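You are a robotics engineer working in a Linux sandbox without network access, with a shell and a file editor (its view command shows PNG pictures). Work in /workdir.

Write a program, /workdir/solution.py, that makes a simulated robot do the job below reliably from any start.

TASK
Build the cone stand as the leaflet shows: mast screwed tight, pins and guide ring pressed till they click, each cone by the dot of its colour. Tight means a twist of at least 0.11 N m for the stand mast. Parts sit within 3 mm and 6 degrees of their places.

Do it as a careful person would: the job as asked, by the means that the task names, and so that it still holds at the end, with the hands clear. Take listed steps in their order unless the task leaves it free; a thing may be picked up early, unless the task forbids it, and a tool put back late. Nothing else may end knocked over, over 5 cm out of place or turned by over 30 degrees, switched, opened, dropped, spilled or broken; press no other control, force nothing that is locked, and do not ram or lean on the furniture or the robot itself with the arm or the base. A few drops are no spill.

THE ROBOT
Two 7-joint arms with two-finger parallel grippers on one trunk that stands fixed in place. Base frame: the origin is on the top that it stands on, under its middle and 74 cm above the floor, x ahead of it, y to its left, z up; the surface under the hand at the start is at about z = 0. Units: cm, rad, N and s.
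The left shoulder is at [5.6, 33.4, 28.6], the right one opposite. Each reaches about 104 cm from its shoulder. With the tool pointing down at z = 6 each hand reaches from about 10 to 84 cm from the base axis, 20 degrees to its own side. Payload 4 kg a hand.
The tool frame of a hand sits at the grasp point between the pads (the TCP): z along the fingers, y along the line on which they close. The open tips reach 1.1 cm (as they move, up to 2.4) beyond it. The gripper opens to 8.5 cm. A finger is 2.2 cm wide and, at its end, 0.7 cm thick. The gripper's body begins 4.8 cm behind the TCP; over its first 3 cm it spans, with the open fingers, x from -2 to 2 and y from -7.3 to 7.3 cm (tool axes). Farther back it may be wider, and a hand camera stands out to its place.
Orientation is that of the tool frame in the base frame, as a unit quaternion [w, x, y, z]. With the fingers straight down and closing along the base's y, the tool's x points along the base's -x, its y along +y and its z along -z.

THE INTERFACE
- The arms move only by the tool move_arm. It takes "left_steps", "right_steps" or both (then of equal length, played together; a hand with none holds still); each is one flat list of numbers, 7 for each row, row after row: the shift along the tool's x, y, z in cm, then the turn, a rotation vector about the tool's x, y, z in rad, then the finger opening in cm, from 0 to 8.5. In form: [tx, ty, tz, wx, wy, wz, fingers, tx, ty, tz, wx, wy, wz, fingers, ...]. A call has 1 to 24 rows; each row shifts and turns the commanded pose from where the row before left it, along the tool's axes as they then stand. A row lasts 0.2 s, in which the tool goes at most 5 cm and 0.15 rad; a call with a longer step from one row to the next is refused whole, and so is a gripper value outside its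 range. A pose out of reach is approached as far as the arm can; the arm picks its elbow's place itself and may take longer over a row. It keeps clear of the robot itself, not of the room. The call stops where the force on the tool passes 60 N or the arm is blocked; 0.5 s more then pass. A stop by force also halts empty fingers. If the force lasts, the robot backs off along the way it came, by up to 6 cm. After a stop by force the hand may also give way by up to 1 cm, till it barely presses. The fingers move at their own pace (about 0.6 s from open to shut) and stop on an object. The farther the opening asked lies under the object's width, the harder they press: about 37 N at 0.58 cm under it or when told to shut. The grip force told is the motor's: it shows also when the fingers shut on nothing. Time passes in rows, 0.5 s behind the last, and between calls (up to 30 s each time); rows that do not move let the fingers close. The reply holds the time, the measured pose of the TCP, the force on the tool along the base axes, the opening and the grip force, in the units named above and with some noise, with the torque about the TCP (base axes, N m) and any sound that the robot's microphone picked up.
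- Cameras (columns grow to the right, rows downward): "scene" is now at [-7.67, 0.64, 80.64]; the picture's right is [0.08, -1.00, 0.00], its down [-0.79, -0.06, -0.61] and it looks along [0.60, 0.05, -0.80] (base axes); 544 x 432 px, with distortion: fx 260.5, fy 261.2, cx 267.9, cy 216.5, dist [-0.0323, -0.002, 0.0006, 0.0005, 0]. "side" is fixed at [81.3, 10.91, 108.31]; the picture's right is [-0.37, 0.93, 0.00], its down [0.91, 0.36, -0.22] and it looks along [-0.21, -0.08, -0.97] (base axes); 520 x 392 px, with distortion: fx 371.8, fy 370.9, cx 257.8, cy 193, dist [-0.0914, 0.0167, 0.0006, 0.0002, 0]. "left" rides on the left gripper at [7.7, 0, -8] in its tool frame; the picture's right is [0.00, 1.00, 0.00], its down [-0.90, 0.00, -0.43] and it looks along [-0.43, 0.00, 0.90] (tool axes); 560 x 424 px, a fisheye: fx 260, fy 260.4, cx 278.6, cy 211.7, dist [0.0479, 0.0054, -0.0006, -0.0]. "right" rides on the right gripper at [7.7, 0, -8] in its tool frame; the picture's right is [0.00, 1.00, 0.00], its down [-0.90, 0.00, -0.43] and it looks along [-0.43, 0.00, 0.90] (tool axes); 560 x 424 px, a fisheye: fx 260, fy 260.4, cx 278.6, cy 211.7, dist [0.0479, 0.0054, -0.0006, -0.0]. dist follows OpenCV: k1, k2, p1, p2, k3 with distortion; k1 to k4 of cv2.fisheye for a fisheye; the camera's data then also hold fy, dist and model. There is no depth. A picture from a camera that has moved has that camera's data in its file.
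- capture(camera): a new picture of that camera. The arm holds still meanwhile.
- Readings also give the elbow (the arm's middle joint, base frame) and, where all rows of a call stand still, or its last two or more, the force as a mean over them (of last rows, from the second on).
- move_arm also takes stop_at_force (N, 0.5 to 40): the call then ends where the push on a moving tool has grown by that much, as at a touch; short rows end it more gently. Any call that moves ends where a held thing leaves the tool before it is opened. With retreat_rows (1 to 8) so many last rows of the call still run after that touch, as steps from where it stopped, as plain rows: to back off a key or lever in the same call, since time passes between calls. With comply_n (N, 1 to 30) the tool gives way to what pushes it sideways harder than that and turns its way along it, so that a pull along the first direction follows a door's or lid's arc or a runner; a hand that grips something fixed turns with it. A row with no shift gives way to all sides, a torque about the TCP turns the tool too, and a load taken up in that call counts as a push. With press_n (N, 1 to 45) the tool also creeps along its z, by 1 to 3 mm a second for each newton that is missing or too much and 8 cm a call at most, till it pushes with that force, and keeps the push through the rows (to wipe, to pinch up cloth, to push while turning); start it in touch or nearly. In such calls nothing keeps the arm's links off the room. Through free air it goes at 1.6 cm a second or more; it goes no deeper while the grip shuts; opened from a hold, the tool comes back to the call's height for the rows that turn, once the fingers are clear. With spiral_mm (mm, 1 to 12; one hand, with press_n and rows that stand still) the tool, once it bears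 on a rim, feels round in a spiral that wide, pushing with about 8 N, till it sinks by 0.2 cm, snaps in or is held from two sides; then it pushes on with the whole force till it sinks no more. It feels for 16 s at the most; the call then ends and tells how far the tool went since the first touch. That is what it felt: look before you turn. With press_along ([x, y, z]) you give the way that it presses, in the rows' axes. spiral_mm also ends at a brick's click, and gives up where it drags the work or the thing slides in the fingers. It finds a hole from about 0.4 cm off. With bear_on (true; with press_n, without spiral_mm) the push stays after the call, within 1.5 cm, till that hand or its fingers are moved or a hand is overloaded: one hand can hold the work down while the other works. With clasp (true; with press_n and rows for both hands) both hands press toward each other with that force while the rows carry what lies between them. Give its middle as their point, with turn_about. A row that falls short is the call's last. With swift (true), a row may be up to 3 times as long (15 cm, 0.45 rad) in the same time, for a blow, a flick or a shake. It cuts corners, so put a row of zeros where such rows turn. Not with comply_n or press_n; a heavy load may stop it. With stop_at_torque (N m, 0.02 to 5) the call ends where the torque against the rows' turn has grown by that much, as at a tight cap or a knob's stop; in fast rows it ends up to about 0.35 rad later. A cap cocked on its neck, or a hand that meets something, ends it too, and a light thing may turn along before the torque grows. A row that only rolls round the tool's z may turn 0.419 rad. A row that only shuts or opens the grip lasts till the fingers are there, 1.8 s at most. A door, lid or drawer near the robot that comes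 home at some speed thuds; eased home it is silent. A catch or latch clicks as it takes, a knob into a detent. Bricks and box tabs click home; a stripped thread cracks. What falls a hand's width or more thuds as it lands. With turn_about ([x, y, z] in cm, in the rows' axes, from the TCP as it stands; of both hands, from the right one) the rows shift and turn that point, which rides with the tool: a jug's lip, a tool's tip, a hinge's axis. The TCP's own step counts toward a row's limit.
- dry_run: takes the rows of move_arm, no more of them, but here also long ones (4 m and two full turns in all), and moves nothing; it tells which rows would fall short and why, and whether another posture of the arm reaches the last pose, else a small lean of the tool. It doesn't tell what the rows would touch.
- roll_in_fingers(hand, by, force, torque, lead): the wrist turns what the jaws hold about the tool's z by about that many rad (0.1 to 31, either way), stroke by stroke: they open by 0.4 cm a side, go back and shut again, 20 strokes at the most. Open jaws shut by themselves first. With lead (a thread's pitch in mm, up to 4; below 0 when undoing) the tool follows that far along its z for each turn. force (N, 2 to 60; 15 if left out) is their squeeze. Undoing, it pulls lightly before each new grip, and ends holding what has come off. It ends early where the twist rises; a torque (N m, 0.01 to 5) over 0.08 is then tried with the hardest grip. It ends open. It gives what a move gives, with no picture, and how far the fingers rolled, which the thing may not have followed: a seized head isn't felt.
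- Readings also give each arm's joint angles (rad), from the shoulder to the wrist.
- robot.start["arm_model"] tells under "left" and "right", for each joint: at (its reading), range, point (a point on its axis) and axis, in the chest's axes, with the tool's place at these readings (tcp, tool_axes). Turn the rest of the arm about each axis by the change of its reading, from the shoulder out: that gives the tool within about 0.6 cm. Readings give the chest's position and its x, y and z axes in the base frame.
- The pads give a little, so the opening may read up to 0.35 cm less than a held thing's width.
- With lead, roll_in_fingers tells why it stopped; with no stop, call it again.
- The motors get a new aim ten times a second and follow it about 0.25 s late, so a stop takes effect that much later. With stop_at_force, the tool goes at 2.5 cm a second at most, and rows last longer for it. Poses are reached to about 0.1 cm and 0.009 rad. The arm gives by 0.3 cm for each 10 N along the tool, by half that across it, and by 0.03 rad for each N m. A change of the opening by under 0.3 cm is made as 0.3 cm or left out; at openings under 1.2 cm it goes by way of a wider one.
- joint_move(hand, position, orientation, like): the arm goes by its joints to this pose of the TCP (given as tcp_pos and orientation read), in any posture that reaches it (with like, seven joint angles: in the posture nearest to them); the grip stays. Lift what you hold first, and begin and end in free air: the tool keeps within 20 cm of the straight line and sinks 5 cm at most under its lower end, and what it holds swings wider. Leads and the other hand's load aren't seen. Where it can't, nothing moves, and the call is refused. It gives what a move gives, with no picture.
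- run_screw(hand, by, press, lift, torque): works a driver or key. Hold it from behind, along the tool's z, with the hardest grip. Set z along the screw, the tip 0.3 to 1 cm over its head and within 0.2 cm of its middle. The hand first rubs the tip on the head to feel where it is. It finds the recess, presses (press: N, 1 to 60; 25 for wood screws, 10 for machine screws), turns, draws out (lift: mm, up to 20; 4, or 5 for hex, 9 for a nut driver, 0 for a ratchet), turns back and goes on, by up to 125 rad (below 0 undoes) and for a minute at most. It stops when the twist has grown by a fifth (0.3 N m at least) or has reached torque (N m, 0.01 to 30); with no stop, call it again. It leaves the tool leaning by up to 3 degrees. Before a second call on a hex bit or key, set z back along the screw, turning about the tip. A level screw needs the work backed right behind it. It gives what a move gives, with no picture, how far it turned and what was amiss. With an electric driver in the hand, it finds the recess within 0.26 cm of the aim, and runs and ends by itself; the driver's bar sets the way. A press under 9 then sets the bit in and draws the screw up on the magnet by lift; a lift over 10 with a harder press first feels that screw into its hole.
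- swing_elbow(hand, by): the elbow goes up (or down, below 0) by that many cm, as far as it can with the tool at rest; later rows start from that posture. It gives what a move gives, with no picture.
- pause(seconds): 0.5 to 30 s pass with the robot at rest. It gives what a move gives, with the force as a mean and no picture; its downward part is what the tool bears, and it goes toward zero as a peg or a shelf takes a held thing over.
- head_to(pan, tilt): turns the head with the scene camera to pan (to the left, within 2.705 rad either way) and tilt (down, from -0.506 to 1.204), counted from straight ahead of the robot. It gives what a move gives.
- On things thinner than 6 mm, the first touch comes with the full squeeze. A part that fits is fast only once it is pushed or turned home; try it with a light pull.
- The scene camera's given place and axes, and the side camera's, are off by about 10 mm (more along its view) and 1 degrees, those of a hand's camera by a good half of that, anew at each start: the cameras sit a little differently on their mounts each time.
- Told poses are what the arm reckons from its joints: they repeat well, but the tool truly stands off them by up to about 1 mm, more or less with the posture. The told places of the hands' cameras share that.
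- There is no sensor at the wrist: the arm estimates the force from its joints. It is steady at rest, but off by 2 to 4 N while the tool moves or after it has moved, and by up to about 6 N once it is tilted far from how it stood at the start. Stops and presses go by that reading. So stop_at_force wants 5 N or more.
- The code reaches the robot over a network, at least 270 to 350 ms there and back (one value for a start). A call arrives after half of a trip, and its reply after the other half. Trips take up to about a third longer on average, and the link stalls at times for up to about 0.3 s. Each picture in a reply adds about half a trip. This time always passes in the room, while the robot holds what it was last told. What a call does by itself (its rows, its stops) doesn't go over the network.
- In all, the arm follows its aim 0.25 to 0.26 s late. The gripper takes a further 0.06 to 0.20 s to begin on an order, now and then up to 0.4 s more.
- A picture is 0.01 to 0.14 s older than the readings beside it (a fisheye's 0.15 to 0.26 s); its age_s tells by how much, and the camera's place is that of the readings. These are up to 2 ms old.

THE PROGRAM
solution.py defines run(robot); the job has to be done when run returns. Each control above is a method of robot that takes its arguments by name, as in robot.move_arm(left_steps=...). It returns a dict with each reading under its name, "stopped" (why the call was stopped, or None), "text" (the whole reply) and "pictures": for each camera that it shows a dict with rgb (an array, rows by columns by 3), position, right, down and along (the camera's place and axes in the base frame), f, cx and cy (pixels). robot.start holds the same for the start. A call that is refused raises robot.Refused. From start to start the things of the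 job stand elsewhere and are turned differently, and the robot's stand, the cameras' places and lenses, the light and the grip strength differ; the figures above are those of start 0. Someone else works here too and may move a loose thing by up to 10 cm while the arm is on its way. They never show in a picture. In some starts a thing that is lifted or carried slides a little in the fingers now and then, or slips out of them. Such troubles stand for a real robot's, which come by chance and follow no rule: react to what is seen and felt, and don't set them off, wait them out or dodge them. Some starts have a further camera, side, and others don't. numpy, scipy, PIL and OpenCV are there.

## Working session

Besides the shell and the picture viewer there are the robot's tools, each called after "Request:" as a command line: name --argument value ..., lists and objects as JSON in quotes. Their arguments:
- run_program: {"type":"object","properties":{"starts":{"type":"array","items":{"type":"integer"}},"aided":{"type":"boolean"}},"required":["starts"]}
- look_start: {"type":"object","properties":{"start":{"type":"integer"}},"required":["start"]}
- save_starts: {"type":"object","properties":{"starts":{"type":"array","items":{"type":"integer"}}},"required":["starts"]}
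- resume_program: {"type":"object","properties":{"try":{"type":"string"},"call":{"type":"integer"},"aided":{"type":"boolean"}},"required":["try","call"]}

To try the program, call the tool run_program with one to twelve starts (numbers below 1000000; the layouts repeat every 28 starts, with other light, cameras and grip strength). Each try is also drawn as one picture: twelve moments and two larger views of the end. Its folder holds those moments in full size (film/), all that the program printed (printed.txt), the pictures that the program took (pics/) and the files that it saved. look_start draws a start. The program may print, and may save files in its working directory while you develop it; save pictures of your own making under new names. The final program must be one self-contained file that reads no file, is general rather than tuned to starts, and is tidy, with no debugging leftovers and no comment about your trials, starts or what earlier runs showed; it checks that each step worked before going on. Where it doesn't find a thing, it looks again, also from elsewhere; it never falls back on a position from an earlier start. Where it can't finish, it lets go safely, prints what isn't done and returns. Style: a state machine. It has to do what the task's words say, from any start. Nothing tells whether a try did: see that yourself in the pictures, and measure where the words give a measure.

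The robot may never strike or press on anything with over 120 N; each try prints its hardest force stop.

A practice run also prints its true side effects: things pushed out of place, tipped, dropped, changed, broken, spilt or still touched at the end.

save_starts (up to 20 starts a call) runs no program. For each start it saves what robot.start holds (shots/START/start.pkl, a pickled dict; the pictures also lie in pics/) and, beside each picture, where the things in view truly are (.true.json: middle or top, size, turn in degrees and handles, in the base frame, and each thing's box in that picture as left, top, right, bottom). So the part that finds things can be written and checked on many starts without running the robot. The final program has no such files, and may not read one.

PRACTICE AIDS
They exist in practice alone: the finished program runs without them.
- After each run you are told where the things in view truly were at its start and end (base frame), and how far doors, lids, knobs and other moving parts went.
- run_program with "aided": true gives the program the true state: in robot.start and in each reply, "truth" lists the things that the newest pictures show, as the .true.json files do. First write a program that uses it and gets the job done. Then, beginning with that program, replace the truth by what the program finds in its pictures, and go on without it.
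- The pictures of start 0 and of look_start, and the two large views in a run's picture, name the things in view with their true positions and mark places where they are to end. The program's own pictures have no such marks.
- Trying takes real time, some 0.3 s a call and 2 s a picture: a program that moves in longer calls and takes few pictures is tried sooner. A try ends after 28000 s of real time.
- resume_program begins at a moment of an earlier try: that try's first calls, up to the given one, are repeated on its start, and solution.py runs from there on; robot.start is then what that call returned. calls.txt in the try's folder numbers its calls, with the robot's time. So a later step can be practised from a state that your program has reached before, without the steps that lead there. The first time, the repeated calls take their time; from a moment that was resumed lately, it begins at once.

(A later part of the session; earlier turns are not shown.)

```bash
cd /workdir && cat src/f_bench.py
```

```text
# ---------------------------------------------------------------------------- the bench

FLAT = 1.3                                  # the fingers reach over what is lower than this, not round it


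class Slot:
    """Where a part belongs on the base: the heights of its lower end as it enters and once it is home."""

    def __init__(self, step, kind, place, entry, seat):
        self.step, self.kind, self.place, self.entry, self.seat = step, kind, place * [1, 1, 0], entry, seat
        self.lean = 0 * Z                   # how far its mouth stands aside, as on a pin that leans

    def pose(self, base, height=None):
        return base @ Pose(self.place + (self.seat if height is None else height) * Z)

    def travel(self):
        """From the seat up to where the part hovers before it goes in."""
        return (self.entry + 2.2 - self.seat) * Z

    def holds(self, part, base):
        """Whether a part is in this slot, or has entered it."""
        place = self.pose(base).local(part.pose.p)
        return (part.kind is self.kind and part.pose.tilt < 0.2 and norm(place[:2]) < 0.6
                and -1.5 < place[2] < self.entry - self.seat - 0.2)


def leaflet_slots(colours):
    return ([Slot(0, MAST, 0 * Z, 3.4, 2.3)]
            + [Slot(1, PIN, hole, BASE_TOP, 0.6) for hole in HOLES]
            + [Slot(2, HOLDER, hole, 9.4, 2.1) for hole in HOLES]
            + [Slot(3, CONES[colour], hole, 9.4, 2.4) for hole, colour in zip(HOLES, colours)]
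            + [Slot(4, RING, 0 * Z, 23.5, 22.2)])


class Bench:
    """What is known of the things on the table, and the hands' ways between them."""

    def __init__(self, hands):
        self.hands = hands
        self.base = self.colours = self.leaflet = self.overview = None
        self.parts = []
        self.blocked = []                   # grasps that have failed
        self.awaited = None                 # the slot in work, into which a part may have fallen
        self.unseen = 27.0                  # height of the tallest thing whose place isn't known
        self.random = np.random.default_rng(0)

    def other(self, hand):
        return self.hands[self.hands[0] is hand]

    def loose(self):
        return [part for part in self.parts if part.slot is None]

    def built(self):
        return [part for part in self.parts if part.slot]

    def others(self, part):
        return [other for other in self.parts if other is not part]

    def without(self, part):
        """The bench as it will be once a part is taken."""
        bench = copy.copy(self)
        bench.parts = self.others(part)
        return bench

    def loads(self):
        return [hand.carried for hand in self.hands if hand.load]

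    def complete(self):
        return len(self.parts + self.loads()) >= sum(KIT.values())

    def has_failed(self, pick):
        return any(norm(pick.p - tried.p) < 2 and abs(pick.R[:, 1] @ tried.R[:, 1]) > 0.9 for tried in self.blocked)

    def over_base(self, point):
        return abs(self.base.local(point)[:2]).max() < BASE_HALF + 1

    def beside_leaflet(self, point):
        return np.any(abs(self.leaflet.local(point)[:2]) > [21, 9.65])

    def bare_places(self):
        """Places on the table with nothing around them, the most central first."""
        places = vec(*itertools.product(range(28, 64, 5), range(-50, 51, 5), [0]))
        around = places[:, None] + np.vstack([radius * heading(angles(12)) for radius in (2, 4, 6)])
        bare = self.overview.like("table", self.overview.project(around)).mean(1) > 0.93
        bare &= self.obstacles(self.hands[0], other_parked=True).gaps(np.c_[places, 0 * bare + 3][:, None]) > 4
        return sorted(places[bare], key=lambda place: norm(place - 45 * X))[:24]

    def fingertip_floor(self, part, height, opening):
        """How low the fingertips may go beside a lying part, at this height on its axis."""
        point, (level, rise) = part.pose.at(height), part.kind.lying
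        if self.over_base(point) and point[2] > BASE_TOP + 0.3:
            return BASE_TOP + 0.28
        flat = [z + radius - 0.1 for other in self.others(part) for x, y, z, radius in other.balls
                if z + radius < FLAT and np.hypot(x - point[0], y - point[1]) < opening / 2 + 1.5]
        return max([np.clip(point[2] - level - height * np.sin(rise), 0, TRAY_FLOOR) + 0.18, *flat])

    def obstacles(self, hand, without=(), floor=-9.0, other_parked=False, base=True):
        other = self.other(hand)
        body = (other.balls(other.coordinates([other.parking]), gripper_balls(8.5))[0]
                if other_parked and not other.load else other.body())
        balls = [ROBOT_BALLS, body] + [part.balls for part in self.parts if part not in without]
        balls = [group[group[:, 2] + group[:, 3] >= FLAT] for group in balls]
        if self.awaited and floor > 0 and not hand.load:
            balls.append(Part(self.awaited.kind, self.awaited.pose(self.base)).balls)
        blocks = [below(max(floor, self.unseen))]
        if self.leaflet:
            blocks.append(block(self.leaflet.apply(LEAFLET), 1.5))
        if self.base and base:
            plate = np.vstack([BASE_HALF * CORNERS + z * Z for z in (0, BASE_TOP)])
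            blocks.append(block(self.base.apply(plate)))
        return Obstacles(balls, blocks)

    def close_by(self, hand):
        """Whether a hand is down among the things, or next to one."""
        return hand.pose.p[2] < 12 or self.obstacles(hand).gaps(hand.body()) < 1.5

    def travel(self, hand, goal):
        hand.travel(goal, self.obstacles(hand, floor=2.0))

    def park(self, hand):
        """Takes a hand out of the way, unless it holds a part: that one stays over the table."""
        if norm(hand.pose.p - hand.parking.p) > 2 and not hand.load:
            self.travel(hand, hand.parking)
        if hand.wound_up and not hand.load:
            hand.unwind()

    def view_from(self, hand, poses, costs):
        """The hand's view from the cheapest of these poses that it can get to, or None."""
        for i in np.argsort(costs)[:min(2, np.isfinite(costs).sum())]:
            try:
                self.travel(hand, poses[i])
                return hand.look()
            except NoWay:
                continue
        return None

    def look_at(self, aim, distance, hand=None, twist=None, aside=0.0):
        """A hand camera's view of a point from above, or None if no hand can get there."""
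        for hand in [hand] if hand else sorted(self.hands, key=lambda hand: norm(hand.shoulder - aim)):
            across = unit(np.cross(aim - hand.shoulder, Z))
            poses = hand.viewpoints(aim, distance, np.outer([0, 0.3, 0.6, -0.3, -0.6], across), aside)
            q = hand.coordinates(poses)
            obstacles = self.obstacles(hand, floor=5.0, other_parked=True)
            costs = hand.stance(poses, 0 * Z, hand.tool_balls(), obstacles) + 2 * norm(q[:, 3:5])
            costs += 0.3 * abs(q[:, 5] - hand.here[5]) if twist is None else 3 * abs(hand.twist(q) - twist)
            if np.isfinite(costs.min()):
                if norm((self.other(hand).pose.p - aim)[:2]) < 42:
                    self.park(self.other(hand))
                return self.view_from(hand, poses, costs)
        return None

    def look_across(self, aim, first):
        """The other hand's slanting view of a point, as nearly across the first view as can be, or None."""
        hand = self.other(first.hand)
        across = heading(bearing(aim - hand.shoulder) - np.pi / 2 + vec(0, -0.6, 0.6, -1.2, 1.2))
        poses = hand.viewpoints(aim, 27, np.vstack([lean * across for lean in (0.6, 0.85, 1.05)]))
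        obstacles = self.obstacles(hand, floor=2.0)
        sights = unit(np.array([pose.apply(CAMERA_MOUNT.p) for pose in poses]) - aim)
        lines = aim + sights[:, None] * np.arange(4.5, 24, 1.5)[:, None]
        gaps = obstacles.gaps(np.concatenate([lines, 0 * lines[..., :1]], -1))
        costs = hand.stance(poses, 0 * Z, hand.tool_balls(), obstacles) + 8 * ramp(gaps, 1.2, 0)
        costs += 6 * np.maximum(sights @ unit(first.camera.p - aim), 0.3) ** 2
        costs += 4 * ramp(abs(sights[:, 2] - 0.42), 0.08, 0.3) + 0.5 * self.random.random(len(costs))
        view = self.view_from(hand, poses, costs)
        if view:
            view.mask_gripper(first.tool, first.opening)
            hand.go_back()
        return view

    def move_base(self, base):
        for part in self.parts:
            if self.over_base(part.centre):
                part.pose = base @ self.base.inverse() @ part.pose
        self.base = base

    def base_in(self, view, by_mast=False):
        """The base's pose as a view shows it, or None. The mast stands in for marks that are hidden."""
        parts = self.parts + self.loads()
        base, agree = fit_base(view, self.base, parts)
        mast = next((part for part in self.built() if part.kind is MAST), None)
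        if mast and (by_mast or agree < 2):
            others = [part for part in parts if part is not mast]
            start = base @ self.base.inverse() @ mast.pose
            fitted, share = fit_part([view], MAST, start, others, [0.2, 0.2, 0.01, 1e-3, 1e-3, 1e-3])
            seen, fill = presence([view], fitted, others)
            if share > 0.5 and seen > 0.2 and fill > 0.5:
                shift = (fitted.pose.p - start.p) * [1, 1, 0]
                return base.shifted(shift) if by_mast or norm(shift) > 0.25 else base
        return base if agree >= 2 else None

    def track_base(self, view, by_mast=False):
        """Refits the base in a view; returns whether it was seen there."""
        base = self.base_in(view, by_mast)
        if base:
            self.move_base(base)
        return bool(base)

    def spot_base(self, views):
        """Searches the views for the base; returns whether two of them show it."""
        before = self.base
        self.move_base(find_stand(views, self.base, self.colours, self.built()))
        found = sum(map(self.track_base, views)) > 1
        if not found:
            self.move_base(before)
        return found

    def pin_lean(self, views, slot):
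        """How far the top of the pin under a slot stands aside, as far as the views show it."""
        pin = next(part for part in in_line(self, slot.pose(self.base)) if part.kind is PIN)
        spread = [0.2, 0.2, 0.05, 0.05, 0.05, 1e-3]
        fitted, share = fit_part(views, PIN, pin.pose, self.others(pin) + self.loads(), spread)
        return (fitted.pose.at(PIN.length) - pin.pose.at(PIN.length)) * [1, 1, 0] * (share > 0.5)

    def search_slot(self, views, slot):
        """Finds a missing part that has fallen into its slot. A cone or holder may be home that way."""
        if missing(slot.kind, self.parts) and not any(slot.holds(part, self.base) for part in self.parts):
            seat = slot.pose(self.base)
            quality, part = confirmed(views, Part(slot.kind, seat), self.parts)
            if quality and slot.holds(part, self.base):
                self.parts.append(part)
                if slot.kind in TAPERED and norm(part.pose.p - seat.p) < 0.2:
                    part.pose, part.slot = seat, slot

    def update(self, views):
        """Drops the loose parts that are no longer in their places, and searches for what is missing."""
        for part in self.loose():
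            others = self.others(part)
            seen, fill = presence(views, part, others)
            quality, again = confirmed(views, part, others) if seen > 1.5 else (0, part)
            if quality:
                part.pose = again.pose
            elif seen > 1.5 and fill < 0.6:
                self.parts = others
        self.parts = find_parts(views, self.parts, self.beside_leaflet)


# ---------------------------------------------------------------------------- plans

MAST_MIDDLES = (10.2, 7.6, 12.6)            # where the lying mast may be taken
AWKWARD = 12                                # the cost of a plan that leaves little room
SETTING_GAP = 1.5
SHOVING_GAP = 1.9
HEADROOM = 3.65                             # of the TCP over a part, for the fingertips to be clear of it


class Plan:
    """How a part is taken, and what is done with it if it can't go straight to its slot."""

    def __init__(self, cost, part, hand, opening, height, grasp, pick):
        self.cost, self.part, self.hand, self.opening = cost, part, hand, opening
        self.height, self.grasp, self.pick = height, grasp, pick
        self.passing = None                 # to pass it on: the tool poses of the giver and of the taker
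        self.setting = None                 # to set it down elsewhere: the tool's pose just above there
        self.shove = None                   # to push it along instead, with the fingers shut: the tool's last pose

    @property
    def rise(self):
        return approach_rise(self.part, self.grasp)


def cheapest(costs, options):
    return (costs.min(), options[costs.argmin()]) if len(options) else (np.inf, None)


def approach_rise(part, grasp):
    """From the grasp up to where the fingertips are above the part."""
    return max(part.top + HEADROOM - (part.pose @ grasp).p[2], 3.5) * Z if part.upright else 6.0 * Z


def grip_heights(part):
    """Where along its axis a part may be taken, if not to build it in at once."""
    if part.kind is MAST:
        return MAST_MIDDLES
    return [part.kind.grip_height] + [share * part.kind.length for share in (0.6, 0.8, 0.92) if not part.upright]


def finger_sweep(kind, opening=None):
    return np.vstack([gripper_balls(kind.grip_width), gripper_balls(opening or kind.opening)])


def in_line(bench, pose):
    """The parts that share a pose's upright axis: those that a part is set onto, or the part itself."""
    return [part for part in bench.parts if part.upright and norm((part.pose.p - pose.p)[:2]) < 0.7]


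def placing(bench, hand, slot, grasp):
    """The cost and tool pose of seating a part that is held like this, with the best turn about its axis."""
    kind, seat = slot.kind, slot.pose(bench.base)
    poses = [pose @ grasp for pose in spun(seat, seat_spins(kind))]
    obstacles = bench.obstacles(hand, in_line(bench, seat), other_parked=True)
    costs = hand.stance(poses, slot.travel(), finger_sweep(kind), obstacles)
    if kind is MAST:
        costs += abs(hand.twist(hand.coordinates(poses)) - 1.8)
    return cheapest(costs, poses)


def pickings(bench, hand, part, height, lean, penalty):
    """A plan for each way in which a hand can take a part at this height and lean."""
    obstacles = bench.obstacles(hand, [part] + in_line(bench, part.pose), other_parked=True)
    kind = part.kind
    openings = [(kind.opening, 0)] + [(kind.width(height) + 0.8, 2.5)] * (not part.upright)
    for opening, snugness in openings:
        floor = 0.0 if part.upright else bench.fingertip_floor(part, height, opening)
        for grasp, poses, risk in grasps(part, height, lean, floor, opening):
            costs = hand.stance(poses, approach_rise(part, grasp), finger_sweep(kind, opening), obstacles)
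            costs[[bench.has_failed(pose) for pose in poses]] = np.inf
            cost, pose = cheapest(costs + penalty + snugness + risk, poses)
            if np.isfinite(cost):
                yield Plan(cost, part, hand, opening, height, grasp, pose)


def pickings_from_above(bench, hands, part, heights):
    """Plans for taking a part with the fingers about plumb, the easiest first."""
    plumb = 0.0 if part.upright else np.pi / 2
    plans = [plan for hand, height, slant in itertools.product(hands, heights, np.linspace(-0.8, 0.8, 9))
             for plan in pickings(bench, hand, part, height, plumb + slant, 3 * abs(slant) + (height != heights[0]))]
    return sorted(plans, key=lambda plan: plan.cost)


def direct_plan(bench, slot, parts):
    """The easiest way to bring one of these parts to the slot in a single grasp."""
    best = None
    for lean in [0.0] if slot.kind is MAST else sorted(np.arange(-1.25, 1.3, 0.125), key=abs):
        if best and best.cost < 4 * abs(lean):
            break
        for hand, part in itertools.product(bench.hands, parts):
            for plan in pickings(bench, hand, part, part.kind.grip_height, lean, 4 * abs(lean)):
                if not best or plan.cost < best.cost:
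                    plan.cost += placing(bench.without(part), hand, slot, plan.grasp)[0]
                if plan.cost < (best.cost if best else np.inf):
                    best = plan
    return best


def setting_plan(bench, part, tilt, suits):
    """Moves a part to a place on the bare table that suits, and lets go of it there at this tilt."""
    kind = part.kind
    plans = pickings_from_above(bench, bench.hands, part, grip_heights(part))[:12]
    before = slanting(part.pose.p, bearing(part.pose.axis), part.pose.tilt)
    obstacles = {hand: bench.obstacles(hand, other_parked=True) for hand in bench.hands}
    for place, direction in itertools.product(bench.bare_places(), angles(6)):
        after = Part(kind, slanting(0 * Z, direction, tilt))
        after.pose.p = place - vec(*after.centre[:2], after.bottom)
        for plan in plans:
            plan.setting = (after.pose @ before.inverse() @ plan.pick).shifted(SETTING_GAP * Z)
            if plan.hand.stance([plan.setting], 5 * Z, finger_sweep(kind), obstacles[plan.hand])[0] < 4:
                if suits(after):
                    return plan
                break
    return None


def laying_plan(bench, slot, part):
    """Lays a fallen part down more handily. A holder is let fall upright, or else just taken into the open."""
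    def handy(moved):
        onward = direct_plan(bench.without(part), slot, [moved])
        return onward and onward.cost < AWKWARD

    if part.upright or part.kind in (MAST, RING):
        return None
    lying = np.pi / 2 - part.kind.lying[1]
    if part.kind is HOLDER:
        return setting_plan(bench, part, 0.45, handy) or setting_plan(bench, part, lying, bool)
    return setting_plan(bench, part, lying, handy)


def clearing_plan(bench, part):
    """Takes a neighbour of a part away."""
    def distance(other):
        return norm((other.centre - part.centre)[:2])

    plans = (setting_plan(bench, other, 0.0, lambda moved: distance(moved) > 20)
             for other in sorted(bench.loose(), key=distance)
             if other.kind in TAPERED and other.upright and 0 < distance(other) < 14)
    return next(filter(None, plans), None)


def shoving_pose(bench, hand, part, shift):
    """The cost and tool pose of setting the shut fingertips behind a lying part, to push it by shift."""
    way, balls = unit(shift), part.balls - np.r_[part.centre, 0]
    line = balls[abs(balls[:, :3] @ np.cross(Z, way)) < 1]
    behind = part.centre + ((line[:, :3] @ way - line[:, 3]).min() - SHOVING_GAP) * way
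    behind[2] = bench.fingertip_floor(part, part.kind.length / 2, 5)
    tips = vec(*[(x, y, tip_reach(0)) for x in (-1.1, 1.1) for y in (-0.7, 0.7)])
    leans, poses = np.vstack([0 * Z, 0.5 * heading(angles(8)), 0.9 * heading(angles(12))]), []
    for lean, spin in itertools.product(leans, bearing(way) + angles(4)):
        R = turn(lean) @ turn(spin * Z) @ DOWN
        corners = tips @ R.T
        lowest = corners[corners[:, 2] < corners[:, 2].min() + 0.3]
        poses.append(Pose(behind - vec(*lowest.mean(0)[:2], lowest[:, 2].min()), R))
    fingers = gripper_balls(0)
    costs = hand.stance(poses, 6 * Z, fingers, bench.obstacles(hand, other_parked=True))
    costs += hand.stance(poses, shift + way, fingers, bench.obstacles(hand, [part], other_parked=True))
    costs[[bench.has_failed(pose) for pose in poses]] = np.inf
    return cheapest(costs + [3 * (np.pi - pose.tilt) for pose in poses], poses)


def shoving_plan(bench, part):
    """Pushes a lying part that no grasp gets at a short way, to where one does. It stays on its level."""
    cleared = bench.without(part)
    obstacles = cleared.obstacles(bench.hands[0], other_parked=True, base=part.bottom < BASE_TOP - 0.5)
    hands = sorted(bench.hands, key=lambda hand: norm(hand.shoulder - part.centre))
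    for length, way in itertools.product((2.5, 4.5, 7.0), heading(bearing(part.pose.axis) + angles(12))):
        track = [Part(part.kind, part.pose.shifted(share * length * way)) for share in np.linspace(0, 1, 9)]
        gaps, moved = obstacles.gaps(np.array([step.balls for step in track])), track[-1]
        if (gaps.min() > min(gaps[0], 0) - 0.6 and gaps[-1] > 0.2
                and (part.bottom < BASE_TOP - 0.5 or bench.over_base(moved.centre + 1.5 * way))
                and pickings_from_above(cleared, hands, moved, grip_heights(part))):
            for hand in hands:
                cost, pose = shoving_pose(bench, hand, part, length * way)
                if np.isfinite(cost):
                    plan = Plan(cost, part, hand, 0.0, None, None, pose)
                    plan.shove = pose.shifted((length + 1) * way)
                    return plan
    return None


def passing_poses(bench, giver, grasp):
    """Both tools' poses for passing the mast on, its head leaning toward the taker, or None."""
    taker, best = bench.other(giver), (np.inf, None)
    second, fingers = grasp_pose(MAST, MAST.grip_height, 0.0), gripper_balls(MAST.opening)
    for x, y, z, veer in itertools.product((52, 44, 58), (6, -4, 14), (19, 25), (0, -0.5, 0.5)):
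        frame = slanting(vec(x, y * giver.side, z), veer + taker.side * np.pi / 2, np.pi / 4)
        frame = frame.shifted(-grasp.p[2] * frame.axis)
        gives = [pose @ grasp for pose in spun(frame, [0, np.pi])]
        give = min(gives, key=lambda pose: pose.axis[2])
        obstacles = bench.obstacles(giver, floor=6.0, other_parked=True)
        cost = giver.stance([give], -7 * give.axis, fingers, obstacles)[0]
        if cost < best[0]:
            obstacles = bench.obstacles(taker, floor=6.0, other_parked=True)
            obstacles.groups.append(giver.balls(giver.coordinates([give]), fingers)[0])
            takes = [pose @ second for pose in spun(frame, angles(12))]
            costs = taker.stance(takes, 5 * frame.axis, fingers, obstacles)
            extra, take = cheapest(costs + 0.3 * abs(taker.twist(taker.coordinates(takes)) - 1), takes)
            if cost + extra < best[0]:
                best = (cost + extra, (give, take))
        if best[0] < 1.2:
            break
    return best[1]


def passing_plan(bench, slot, part):
    """One hand takes the lying mast by its middle, the other takes it over by its head."""
    second = grasp_pose(MAST, MAST.grip_height, 0.0)
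    givers = [hand for hand in bench.hands
              if np.isfinite(placing(bench.without(part), bench.other(hand), slot, second)[0])]
    for height in MAST_MIDDLES:
        for plan in pickings_from_above(bench, givers, part, [height]):
            plan.passing = passing_poses(bench, plan.hand, plan.grasp)
            if plan.passing:
                return plan
    return None


def fetching_plan(bench, slot, parts):
    if slot.kind is MAST and parts and not parts[0].upright:
        return passing_plan(bench, slot, parts[0])
    plan = direct_plan(bench, slot, parts)
    return plan and plan.cost > AWKWARD and laying_plan(bench, slot, plan.part) or plan


def ways_on(bench, slots):
    """Slots with a plan for each, or None. First come parts that are half in or lie in the way of the work."""
    pairs = [(slot, part) for slot in slots for part in bench.loose() if part.kind is slot.kind]
    easiest = {part: slot for slot, part in pairs}
    fallen = [part for part in easiest if not part.upright and norm((part.centre - bench.base.p)[:2]) < 16]
    for slot, part in pairs:
        if slot.holds(part, bench.base) or part in fallen:
            yield slot, fetching_plan(bench, slot, [part])
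    for part in fallen:
        yield easiest[part], laying_plan(bench, easiest[part], part)
    for slot in slots:
        yield slot, fetching_plan(bench, slot, [part for part in easiest if part.kind is slot.kind])
    for part, slot in easiest.items():
        yield slot, part not in fallen and laying_plan(bench, slot, part) or clearing_plan(bench, part)
    for part, slot in easiest.items():
        yield slot, not part.upright and shoving_plan(bench, part)


def steadying_pose(bench, hand):
    """A pose with the shut fingertips just over the base near an edge, clear of the screwing hand."""
    poses = []
    for angle, veer, roll in itertools.product(angles(4), (0, -0.6, 0.6), (-np.pi / 2, np.pi / 2, 0)):
        R = bench.base.R @ turn((angle + veer) * Z) @ turn(0.55 * Y) @ turn(roll * Z) @ DOWN
        tip = bench.base.apply(7.3 * heading(angle) + BASE_TOP * Z)
        poses.append(Pose(tip + 0.6 * Z - tip_reach(0) * R[:, 2], R))
    obstacles = bench.obstacles(hand, base=False)
    obstacles.groups.append(vec(*[(*(bench.base.p + z * Z), 10.0) for z in (27, 32, 37)]))
    cost, pose = cheapest(hand.stance(poses, 4 * Z, gripper_balls(0), obstacles), poses)
    return pose if np.isfinite(cost) else None
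```

```bash
cd /workdir && cat src/e_hand.py; cat dev_tail.py; cat mkresume.py; cat sh.sh
```

```text
# ---------------------------------------------------------------------------- the hands

class Setback(Exception):
    """A step did not go as planned."""


class NoWay(Setback):
    """There is no clear way to a pose; nothing has moved."""


class BaseLost(Setback):
    """The base is not where it was last seen."""


class Link:
    """The robot, its latest readings, and whether it has heard a part click home."""

    def __init__(self, robot):
        self.robot, self.readings = robot, robot.start
        self.clicked = False

    def call(self, control, **arguments):
        try:
            self.readings = getattr(self.robot, control)(**arguments)
        except self.robot.Refused as refusal:
            raise Setback(f"{control} was refused: {refusal}") from refusal
        self.clicked |= any(sound in str(self.readings.get("heard")) for sound in ("snap", "click"))
        return self.readings

    def picture(self, camera):
        return self.robot.capture(camera=camera)["pictures"][camera]


class Hand(Arm):
    def __init__(self, link, name):
        super().__init__(name)
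        self.link, self.name = link, name
        self.mount = CAMERA_MOUNT
        self.casts = []                     # the colour casts of its camera's pictures
        self.asked = min(self.opening, 8.5)
        self.load = None                    # the part in the fingers, posed in the tool frame
        self.route = None                   # the last one travelled
        self.parking = Pose((36, 62 * self.side, 33), turn((np.pi + 0.75 * self.side) * Z) @ DOWN)

    def reading(self, name):
        return self.link.readings[f"{self.name}_{name}"]

    @property
    def pose(self):
        R = Rotation.from_quat(np.roll(self.reading("orientation"), -1)).as_matrix()
        return Pose(self.reading("tcp_pos"), R)

    @property
    def opening(self):
        return self.reading("opening")

    @property
    def here(self):
        return self.coordinates([self.pose], -self.side * self.reading("joint angles")[6])[0]

    @property
    def carried(self):
        """The load, posed in the robot's frame."""
        return Part(self.load.kind, self.pose @ self.load.pose)

    @property
    def holding(self):
        return self.asked == 0 and self.opening > 0.4

    @property
    def wound_up(self):
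        """Whether the shoulder or the wrist has turned over into a posture in which it soon meets its stop."""
        joints = self.reading("joint angles")
        return joints[1] < 0 or abs(joints[0]) > 2.2 or joints[5] < -0.7

    def tool_balls(self):
        if self.load:
            return np.vstack([gripper_balls(self.opening), self.load.balls])
        return np.unique(np.vstack([gripper_balls(self.opening), gripper_balls(self.asked)]), axis=0)

    def body(self):
        return self.balls(self.here[None], self.tool_balls(), np.array(self.reading("elbow")))[0]

    def look(self):
        """Takes a picture once the arm is at rest."""
        self.link.call("pause", seconds=0.5)
        picture = self.link.picture(self.name)
        tool = Pose(self.pose.p, told_camera(picture).R @ CAMERA_MOUNT.R.T)
        return View(picture, self, tool, self.opening)

    def steps(self, poses):
        """The rows that lead from where the tool is through these poses."""
        moves = [a.inverse() @ b for a, b in zip([self.pose] + poses, poses)]
        rows = [[*move.p, *Rotation.from_matrix(move.R).as_rotvec(), self.asked] for move in moves]
        return {f"{self.name}_steps": np.ravel(rows).tolist()}

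    def follow(self, poses, **options):
        """Moves through the poses. Returns whether a touch that was asked for ended the move."""
        for i in range(0, len(poses), 24):
            stopped = self.link.call("move_arm", **self.steps(poses[i:i + 24]), **options)["stopped"]
            if self.load and not self.holding:
                raise Setback(f"the {self.load.kind.name} has left the fingers")
            if stopped and not options:
                raise Setback(f"the {self.name} arm was stopped: {stopped}")
            if stopped:
                return True
        return False

    def glide(self, goal, step=2.0, **options):
        """Goes straight to a nearby pose."""
        start = self.here
        end = self.coordinates([goal], self.twist(start[None])[0])[0]
        return self.follow(poses_of(between(start, end, step, 0.1)), **options)

    def shift(self, shift, step=2.0, **options):
        shares = np.linspace(0, 1, int(norm(shift) / step) + 2)[1:]
        return self.follow([self.pose.shifted(share * shift) for share in shares], **options)

    def centre(self, point, goal):
        """Shifts the tool until this point of its frame is at the goal, as nearly as the arm can."""
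        for _ in range(3):
            miss = goal - self.pose.apply(point)
            coarse = abs(miss) > [0.056, 0.056, 0.1]
            if not coarse.any():
                break
            self.shift(miss * coarse)

    def in_reach(self, route):
        count = 24 // (len(route) - 1)
        q = np.vstack([np.linspace(a, b, count + 1)[1:] for a, b in zip(route, route[1:])])
        try:
            return "fall short" not in self.link.robot.dry_run(**self.steps(poses_of(q)))["text"]
        except self.link.robot.Refused:
            return False

    def travel(self, goal, obstacles):
        """Goes round the obstacles to a pose."""
        router = Router(self, self.here, self.coordinates([goal])[0], self.tool_balls(), obstacles)
        route = next(filter(self.in_reach, router.routes()), None)
        if route is None:
            raise NoWay(f"the {self.name} hand finds no clear way to {goal.p.round()}")
        self.drive(route)
        if norm(self.pose.p - goal.p) > 1.0 or norm(self.pose.R - goal.R).max() > 0.08:
            raise Setback(f"the {self.name} hand fell short of {goal.p.round()}")

    def drive(self, route):
        self.route = route
        legs = [between(a, b, 3.0 if self.load else 4.3, 0.13) for a, b in zip(route, route[1:])]
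        self.follow(poses_of(np.vstack([np.vstack([leg, leg[-1]]) for leg in legs])))

    def go_back(self):
        self.drive(self.route[::-1])

    def unwind(self):
        """Takes the plain posture at the parking place."""
        orientation = np.roll(Rotation.from_matrix(self.parking.R).as_quat(), 1)
        self.link.call("joint_move", hand=self.name, position=self.parking.p.tolist(),
                       orientation=orientation.tolist(), like=[-0.75 * self.side, 0.3, 0, 1.5, 0, 1.3, 0])

    def grip(self, opening):
        self.asked = opening
        self.follow([self.pose] * 2)

    def closes_on(self, width):
        self.grip(0)
        return abs(self.opening - width) < 0.45

    @property
    def pressing_way(self):
        """Where to aim for a plumb push: under load the arm stretches away from its shoulder."""
        return unit(-Z - 0.004 * (self.pose.p - self.shoulder) * [1, 1, 0])

    def press(self, force, rows=6, **options):
        """Pushes straight down on the spot, and keeps the push up."""
        along = self.pressing_way @ self.pose.R
        self.follow([self.pose] * rows, press_n=force, press_along=along.tolist(), **options)

    def ease(self):
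        """Takes a push back."""
        if self.reading("contact_force")[2] > 9:
            self.press(5)

    @staticmethod
    def viewpoints(aim, distance, leans, aside=0.0):
        """Tool poses at these leans from which the camera has aim this far ahead and to its right."""
        sight = CAMERA_MOUNT.p + distance * vec(-0.3, 0, 0.954) + aside * Y
        spins = turn(angles(16)[:, None] * Z) @ DOWN
        return [Pose(aim - R @ sight, R) for lean in leans for R in turn(lean) @ spins]


# ======== development only
import pickle, time, traceback, sys, builtins
OUT = []
def say(*a): OUT.append(' '.join(map(str, a)))
def print(*a, **k): say('!!', *a); builtins.print(f'{REC[0].t:.0f}s [{len(REC[0].log)-1}]', *a)
REC = []; DROPS = 0
def dump_pose(p): return None if p is None else (p.p.copy(), p.R.copy())
NAMES = {'stand mast': 'mast', 'spool pin': 'pin', 'cone holder': 'holder', 'guide ring': 'guide ring', **{f'{c} rayon cone': f'{c} cone' for c in COLOURS}}
class Recorder:
    def __init__(s, robot):
        s.r = robot; s.start = robot.start; s.Refused = robot.Refused; s.job = None; s.state = ''; s.t = 0; s.truth = []
        s.log = [('start', {}, s.slim(robot.start), None)]
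    def slim(s, r):
        r = dict(r)
        if 'pictures' in r: r['pictures'] = {c: {k: v for k, v in p.items() if k != 'rgb'} for c, p in r['pictures'].items()}
        return r
    def belief(s):
        j = s.job; b = j.bench
        return dict(state=s.state, base=dump_pose(b.base), leaflet=dump_pose(b.leaflet), hand=j.hand and j.hand.name,
                    slot=j.slot and (j.slot.kind.name, j.slot.place), parts=[(p.kind.name, dump_pose(p.pose), bool(p.slot)) for p in b.parts],
                    hands={h.name: dict(mount=dump_pose(h.mount), opening=h.opening, tool=dump_pose(h.pose), load=h.load and (h.load.kind.name, dump_pose(h.load.pose))) for h in j.hands})
    def true_error(s, part):
        c = [t for t in s.truth if NAMES.get(t['name']) == part.kind.name]
        if not c: return ''
        t = min(c, key=lambda t: norm(part.centre - t['centre']))
        return f' ERR {P3(part.centre - t["centre"])} tilt {np.degrees(part.pose.tilt):.0f}/{t.get("tilt", 0)}'
    def dropping(s, name, kw):
        j = s.job
        if not DROPS or name != 'move_arm' or s.state not in ('carry', 'hand_over', 'align') or not j.hand.load or j.hand.name + '_steps' not in kw or len(kw) > 1: return None
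        if 'rng' not in s.__dict__:
            s.rng = np.random.default_rng(int(abs(s.start['left_tcp_pos'][0] * 1000 + s.start['right_tcp_pos'][1] * 77777)))
            s.todo = list(s.rng.choice(['mast', 'pin', 'holder', 'cone', 'ring'], DROPS, replace=False, p=[.12, .22, .24, .28, .14])); say('DROPS', s.todo)
        kind = j.hand.load.kind.name.split()[-1]; rows = np.reshape(kw[j.hand.name + '_steps'], (-1, 7))
        if kind not in s.todo: return None
        if s.state == 'align':
            if s.rng.random() < 0.4: return None
            rows = np.vstack([rows, np.zeros((3, 7))])
        elif len(rows) < 5 or s.rng.random() < 0.45: return None
        s.todo.remove(kind); i = s.rng.integers(0, min(len(rows) - 2, 8 if kind == "ring" else 17)); rows = rows[:i + 3].copy(); rows[i:, 6] = min(j.hand.opening + 1.6, 8.5)
        rows = np.vstack([rows, np.zeros((4, 7))]); r = s.r.move_arm(**{j.hand.name + '_steps': rows.ravel().tolist()})
        r['stopped'] = 'dropped on purpose'; print('DROP', kind, 'at', r[j.hand.name + '_tcp_pos']); return r
    def __getattr__(s, name):
        def f(**kw):
            bel = s.belief()
            try:
                r = s.dropping(name, kw) or getattr(s.r, name)(**kw)
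            except s.Refused as e:
                s.log.append((name, kw, 'REFUSED ' + str(e), bel)); say('REFUSED', name, e); raise
            s.log.append((name, kw, s.slim(r), bel)); s.t = r.get('time_s', s.t)
            if name == 'capture' and 'truth' in r: s.truth = r['truth'] if isinstance(r['truth'], list) else r['truth'].get('things', [])
            opts = {k: v for k, v in kw.items() if 'steps' not in k and 'along' not in k}
            j = s.job; info = ''
            if name == 'move_arm' and s.state in DETAIL and j.hand.load and j.hand.name + '_steps' in kw:
                old, j.link.readings = j.link.readings, r
                c = j.bench.base.inverse() @ j.hand.carried.pose
                info = f'at {P3(c.p - j.slot.place)} ax {np.round(c.axis[:2], 3).tolist()} F {j.hand.reading("contact_force")} op {j.hand.opening}'
                j.link.readings = old
            if name == 'roll_in_fingers': info = f'rolled {r.get("fingers rolled")}'; opts = ''
            if info or r.get('stopped') or r.get('heard') or name == 'joint_move':
                st = str(r.get('stopped') or '')
                say(f'      [{len(s.log)-1}]', name.replace('move_arm', ''), opts or '', 'touch' if 'as much as was asked' in st else st[:150], r.get('heard') or '', info)
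            if r.get('heard') and s.state not in ('click',): builtins.print(f'{s.t:.0f}s heard', r['heard'], 'in', s.state)
            if name == 'dry_run' and 'fall short' in r['text']: say('      dry', r['text'][:200])
            return r
        return f
DETAIL = ('align', 'enter', 'insert', 'settle', 'click', 'start_thread')
def P3(v): return np.round(v, 2).tolist()
def deg(R): return np.round(np.degrees(Rotation.from_matrix(R).as_rotvec()), 1).tolist()
def instrument(rec):
    def wrap_state(name):
        f = getattr(Job, name)
        def g(self):
            t = time.process_time(); rec.state = name
            try: return f(self)
            finally:
                h = self.hand; b = self.bench; info = ''
                if name == 'choose' and self.plan: p = self.plan; info = f'{p.part.kind.name} at {P3(p.part.centre)} {p.hand.name} cost {p.cost:.1f} op {p.opening:.1f} h {p.height} lean {np.degrees(np.pi-(p.grasp or p.pick).tilt):.0f} -> {P3(self.slot.pose(b.base).p)}' + (f' SET {P3(p.setting.p)}' if p.setting else '') + (f' SHOVE {P3(p.pick.p)} {P3(p.shove.p)}' if p.shove else '')
                if name in ('overlook', 'calibrate', 'relocate') and b.base: info = f'base {P3(b.base.p)} {np.degrees(b.base.yaw):.1f} leaflet {P3(b.leaflet.p)} {np.degrees(b.leaflet.yaw):.0f}'
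                if name == 'survey': info = f'{len(b.parts)}: ' + ' | '.join(f'{p.kind.name[:4]} {np.round(p.centre,1).tolist()}' + ('' if p.upright else 'L') for p in b.loose())
                if name == 'approach': info = f'{P3(self.plan.part.centre)}'
                if name in ('grasp', 'hand_over', 'examine') and h.load: info = f'op {h.opening} in hand {P3(h.load.pose.p)} axis {np.round(h.load.pose.axis,3).tolist()} base {P3(b.base.p)} {np.degrees(b.base.yaw):.1f}'
                if name in ('tighten', 'verify'): info = f'base {P3(b.base.p)} {np.degrees(b.base.yaw):.1f}'
                say(f'{rec.t:6.0f}s [{len(rec.log)-1}] cpu {time.process_time()-t:4.1f} {name} {info}')
        g.__name__ = name
        setattr(Job, name, g)
    for n in 'overlook calibrate survey choose approach grasp hand_over carry examine steady align enter insert settle click start_thread tighten release verify recover give_up finish put_down inspect relocate set_aside shove'.split():
        if hasattr(Job, n): wrap_state(n)
    fp = fit_part
    def fit_logged(views, kind, pose, *a, **k):
        part, share = fp(views, kind, pose, *a, **k)
        caller = traceback.extract_stack()[-2].name
        if rec.state != 'survey' and caller not in ('fit_held', '<genexpr>', 'fit_resting'): say(f'      fit {caller} {kind.name} x{len(views)} share {share:.2f} moved {P3(part.pose.p-pose.p)} {deg(part.pose.R@pose.R.T)}' + rec.true_error(part))
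        return part, share
    globals()['fit_part'] = fit_logged
    def logged(name):
        f = globals()[name]
        def g(views, part, *a):
            r = f(views, part, *a)
            if rec.state != 'survey': say(f'      {name} {part.kind.name} x{len(views)} share {r[1]:.2f} {"SLID" if r[2:] and r[2] else ""} moved {P3(r[0].pose.p-part.pose.p)} {deg(r[0].pose.R@part.pose.R.T)}' + rec.true_error(r[0]) + ' was' + rec.true_error(part).split('tilt')[0])
            return r
        globals()[name] = g
    logged('fit_held'); logged('fit_resting')
def run(robot):
    rec = Recorder(robot); REC.append(rec); instrument(rec); t = time.time()
    try: rec.job = Job(rec); rec.job.run()
    except Exception: builtins.print(traceback.format_exc()); say(traceback.format_exc())
    finally:
        if type(robot).__name__ != "Mock":
            pickle.dump(rec.log, open('log.pkl', 'wb')); open('dev.txt', 'w').write('\n'.join(OUT) + '\n')
"""solution.py that goes on from call k of a run, with the belief of that moment: mkresume.py run k [state] [extra code]"""
import sys,base64,zlib
from tu import *
run,k=sys.argv[1],int(sys.argv[2]); state=sys.argv[3] if len(sys.argv)>3 else 'survey'; extra=sys.argv[4] if len(sys.argv)>4 else 'pass'
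log=load(run); bel=log[k+1][3]; pic=next(e for e in log if e[0]=='capture' and e[1]['camera']=='scene')[2]['pictures']['scene']
_,vs=replay(run); cal=[v for v in vs if v.state=='calibrate']; colours=dot_colours(cal,cal[-1].base)
pic=dict(pic); pic['rgb']=cv2.imencode('.jpg',pic['rgb'],[1,95])[1].tobytes()
blob=base64.b64encode(zlib.compress(pickle.dumps((bel,pic,colours)))).decode()
open('solution.py','w').write(open('dev.py').read()+f'''
def run(robot):
    import base64,zlib
    bel,pic,colours=pickle.loads(zlib.decompress(base64.b64decode({blob!r})))
    pic['rgb']=cv2.imdecode(np.frombuffer(pic['rgb'],np.uint8),1)
    rec = Recorder(robot); REC.append(rec); instrument(rec); K={{k.name:k for k in KIT}}
    try:
        j=rec.job=Job(rec); b=j.bench; b.base,b.leaflet,b.colours,b.overview,b.unseen=Pose(*bel['base']),Pose(*bel['leaflet']),colours,View(pic),-9.0
        j.slots=leaflet_slots(colours)
        for h in j.hands: h.mount=Pose(*bel['hands'][h.name]['mount'])
        for n,p,s in bel['parts']:
            part=Part(K[n],Pose(*p)); b.parts.append(part)
            if s: part.slot=next(x for x in j.slots if x.holds(part,b.base))
        j.slot=b.awaited=j.open_slots()[0]
        {extra}
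        j.overlook=j.{state}; j.run()
    except Exception: builtins.print(traceback.format_exc()); say(traceback.format_exc())
    finally: pickle.dump(rec.log, open('log.pkl', 'wb')); open('dev.txt', 'w').write('\\n'.join(OUT) + '\\n')
''')
# short log of a run
grep -v "  fit \|^      \[.*\]     at\|cpu.* \(align\|enter\|insert\|settle\|release\|carry\|recover\|click\) $" runs/$1/dev.txt | sed -e 's/survey 1[0-9]:.*| \([^|]*L\)/survey .. \1/' | cut -c1-${2:-200}
```

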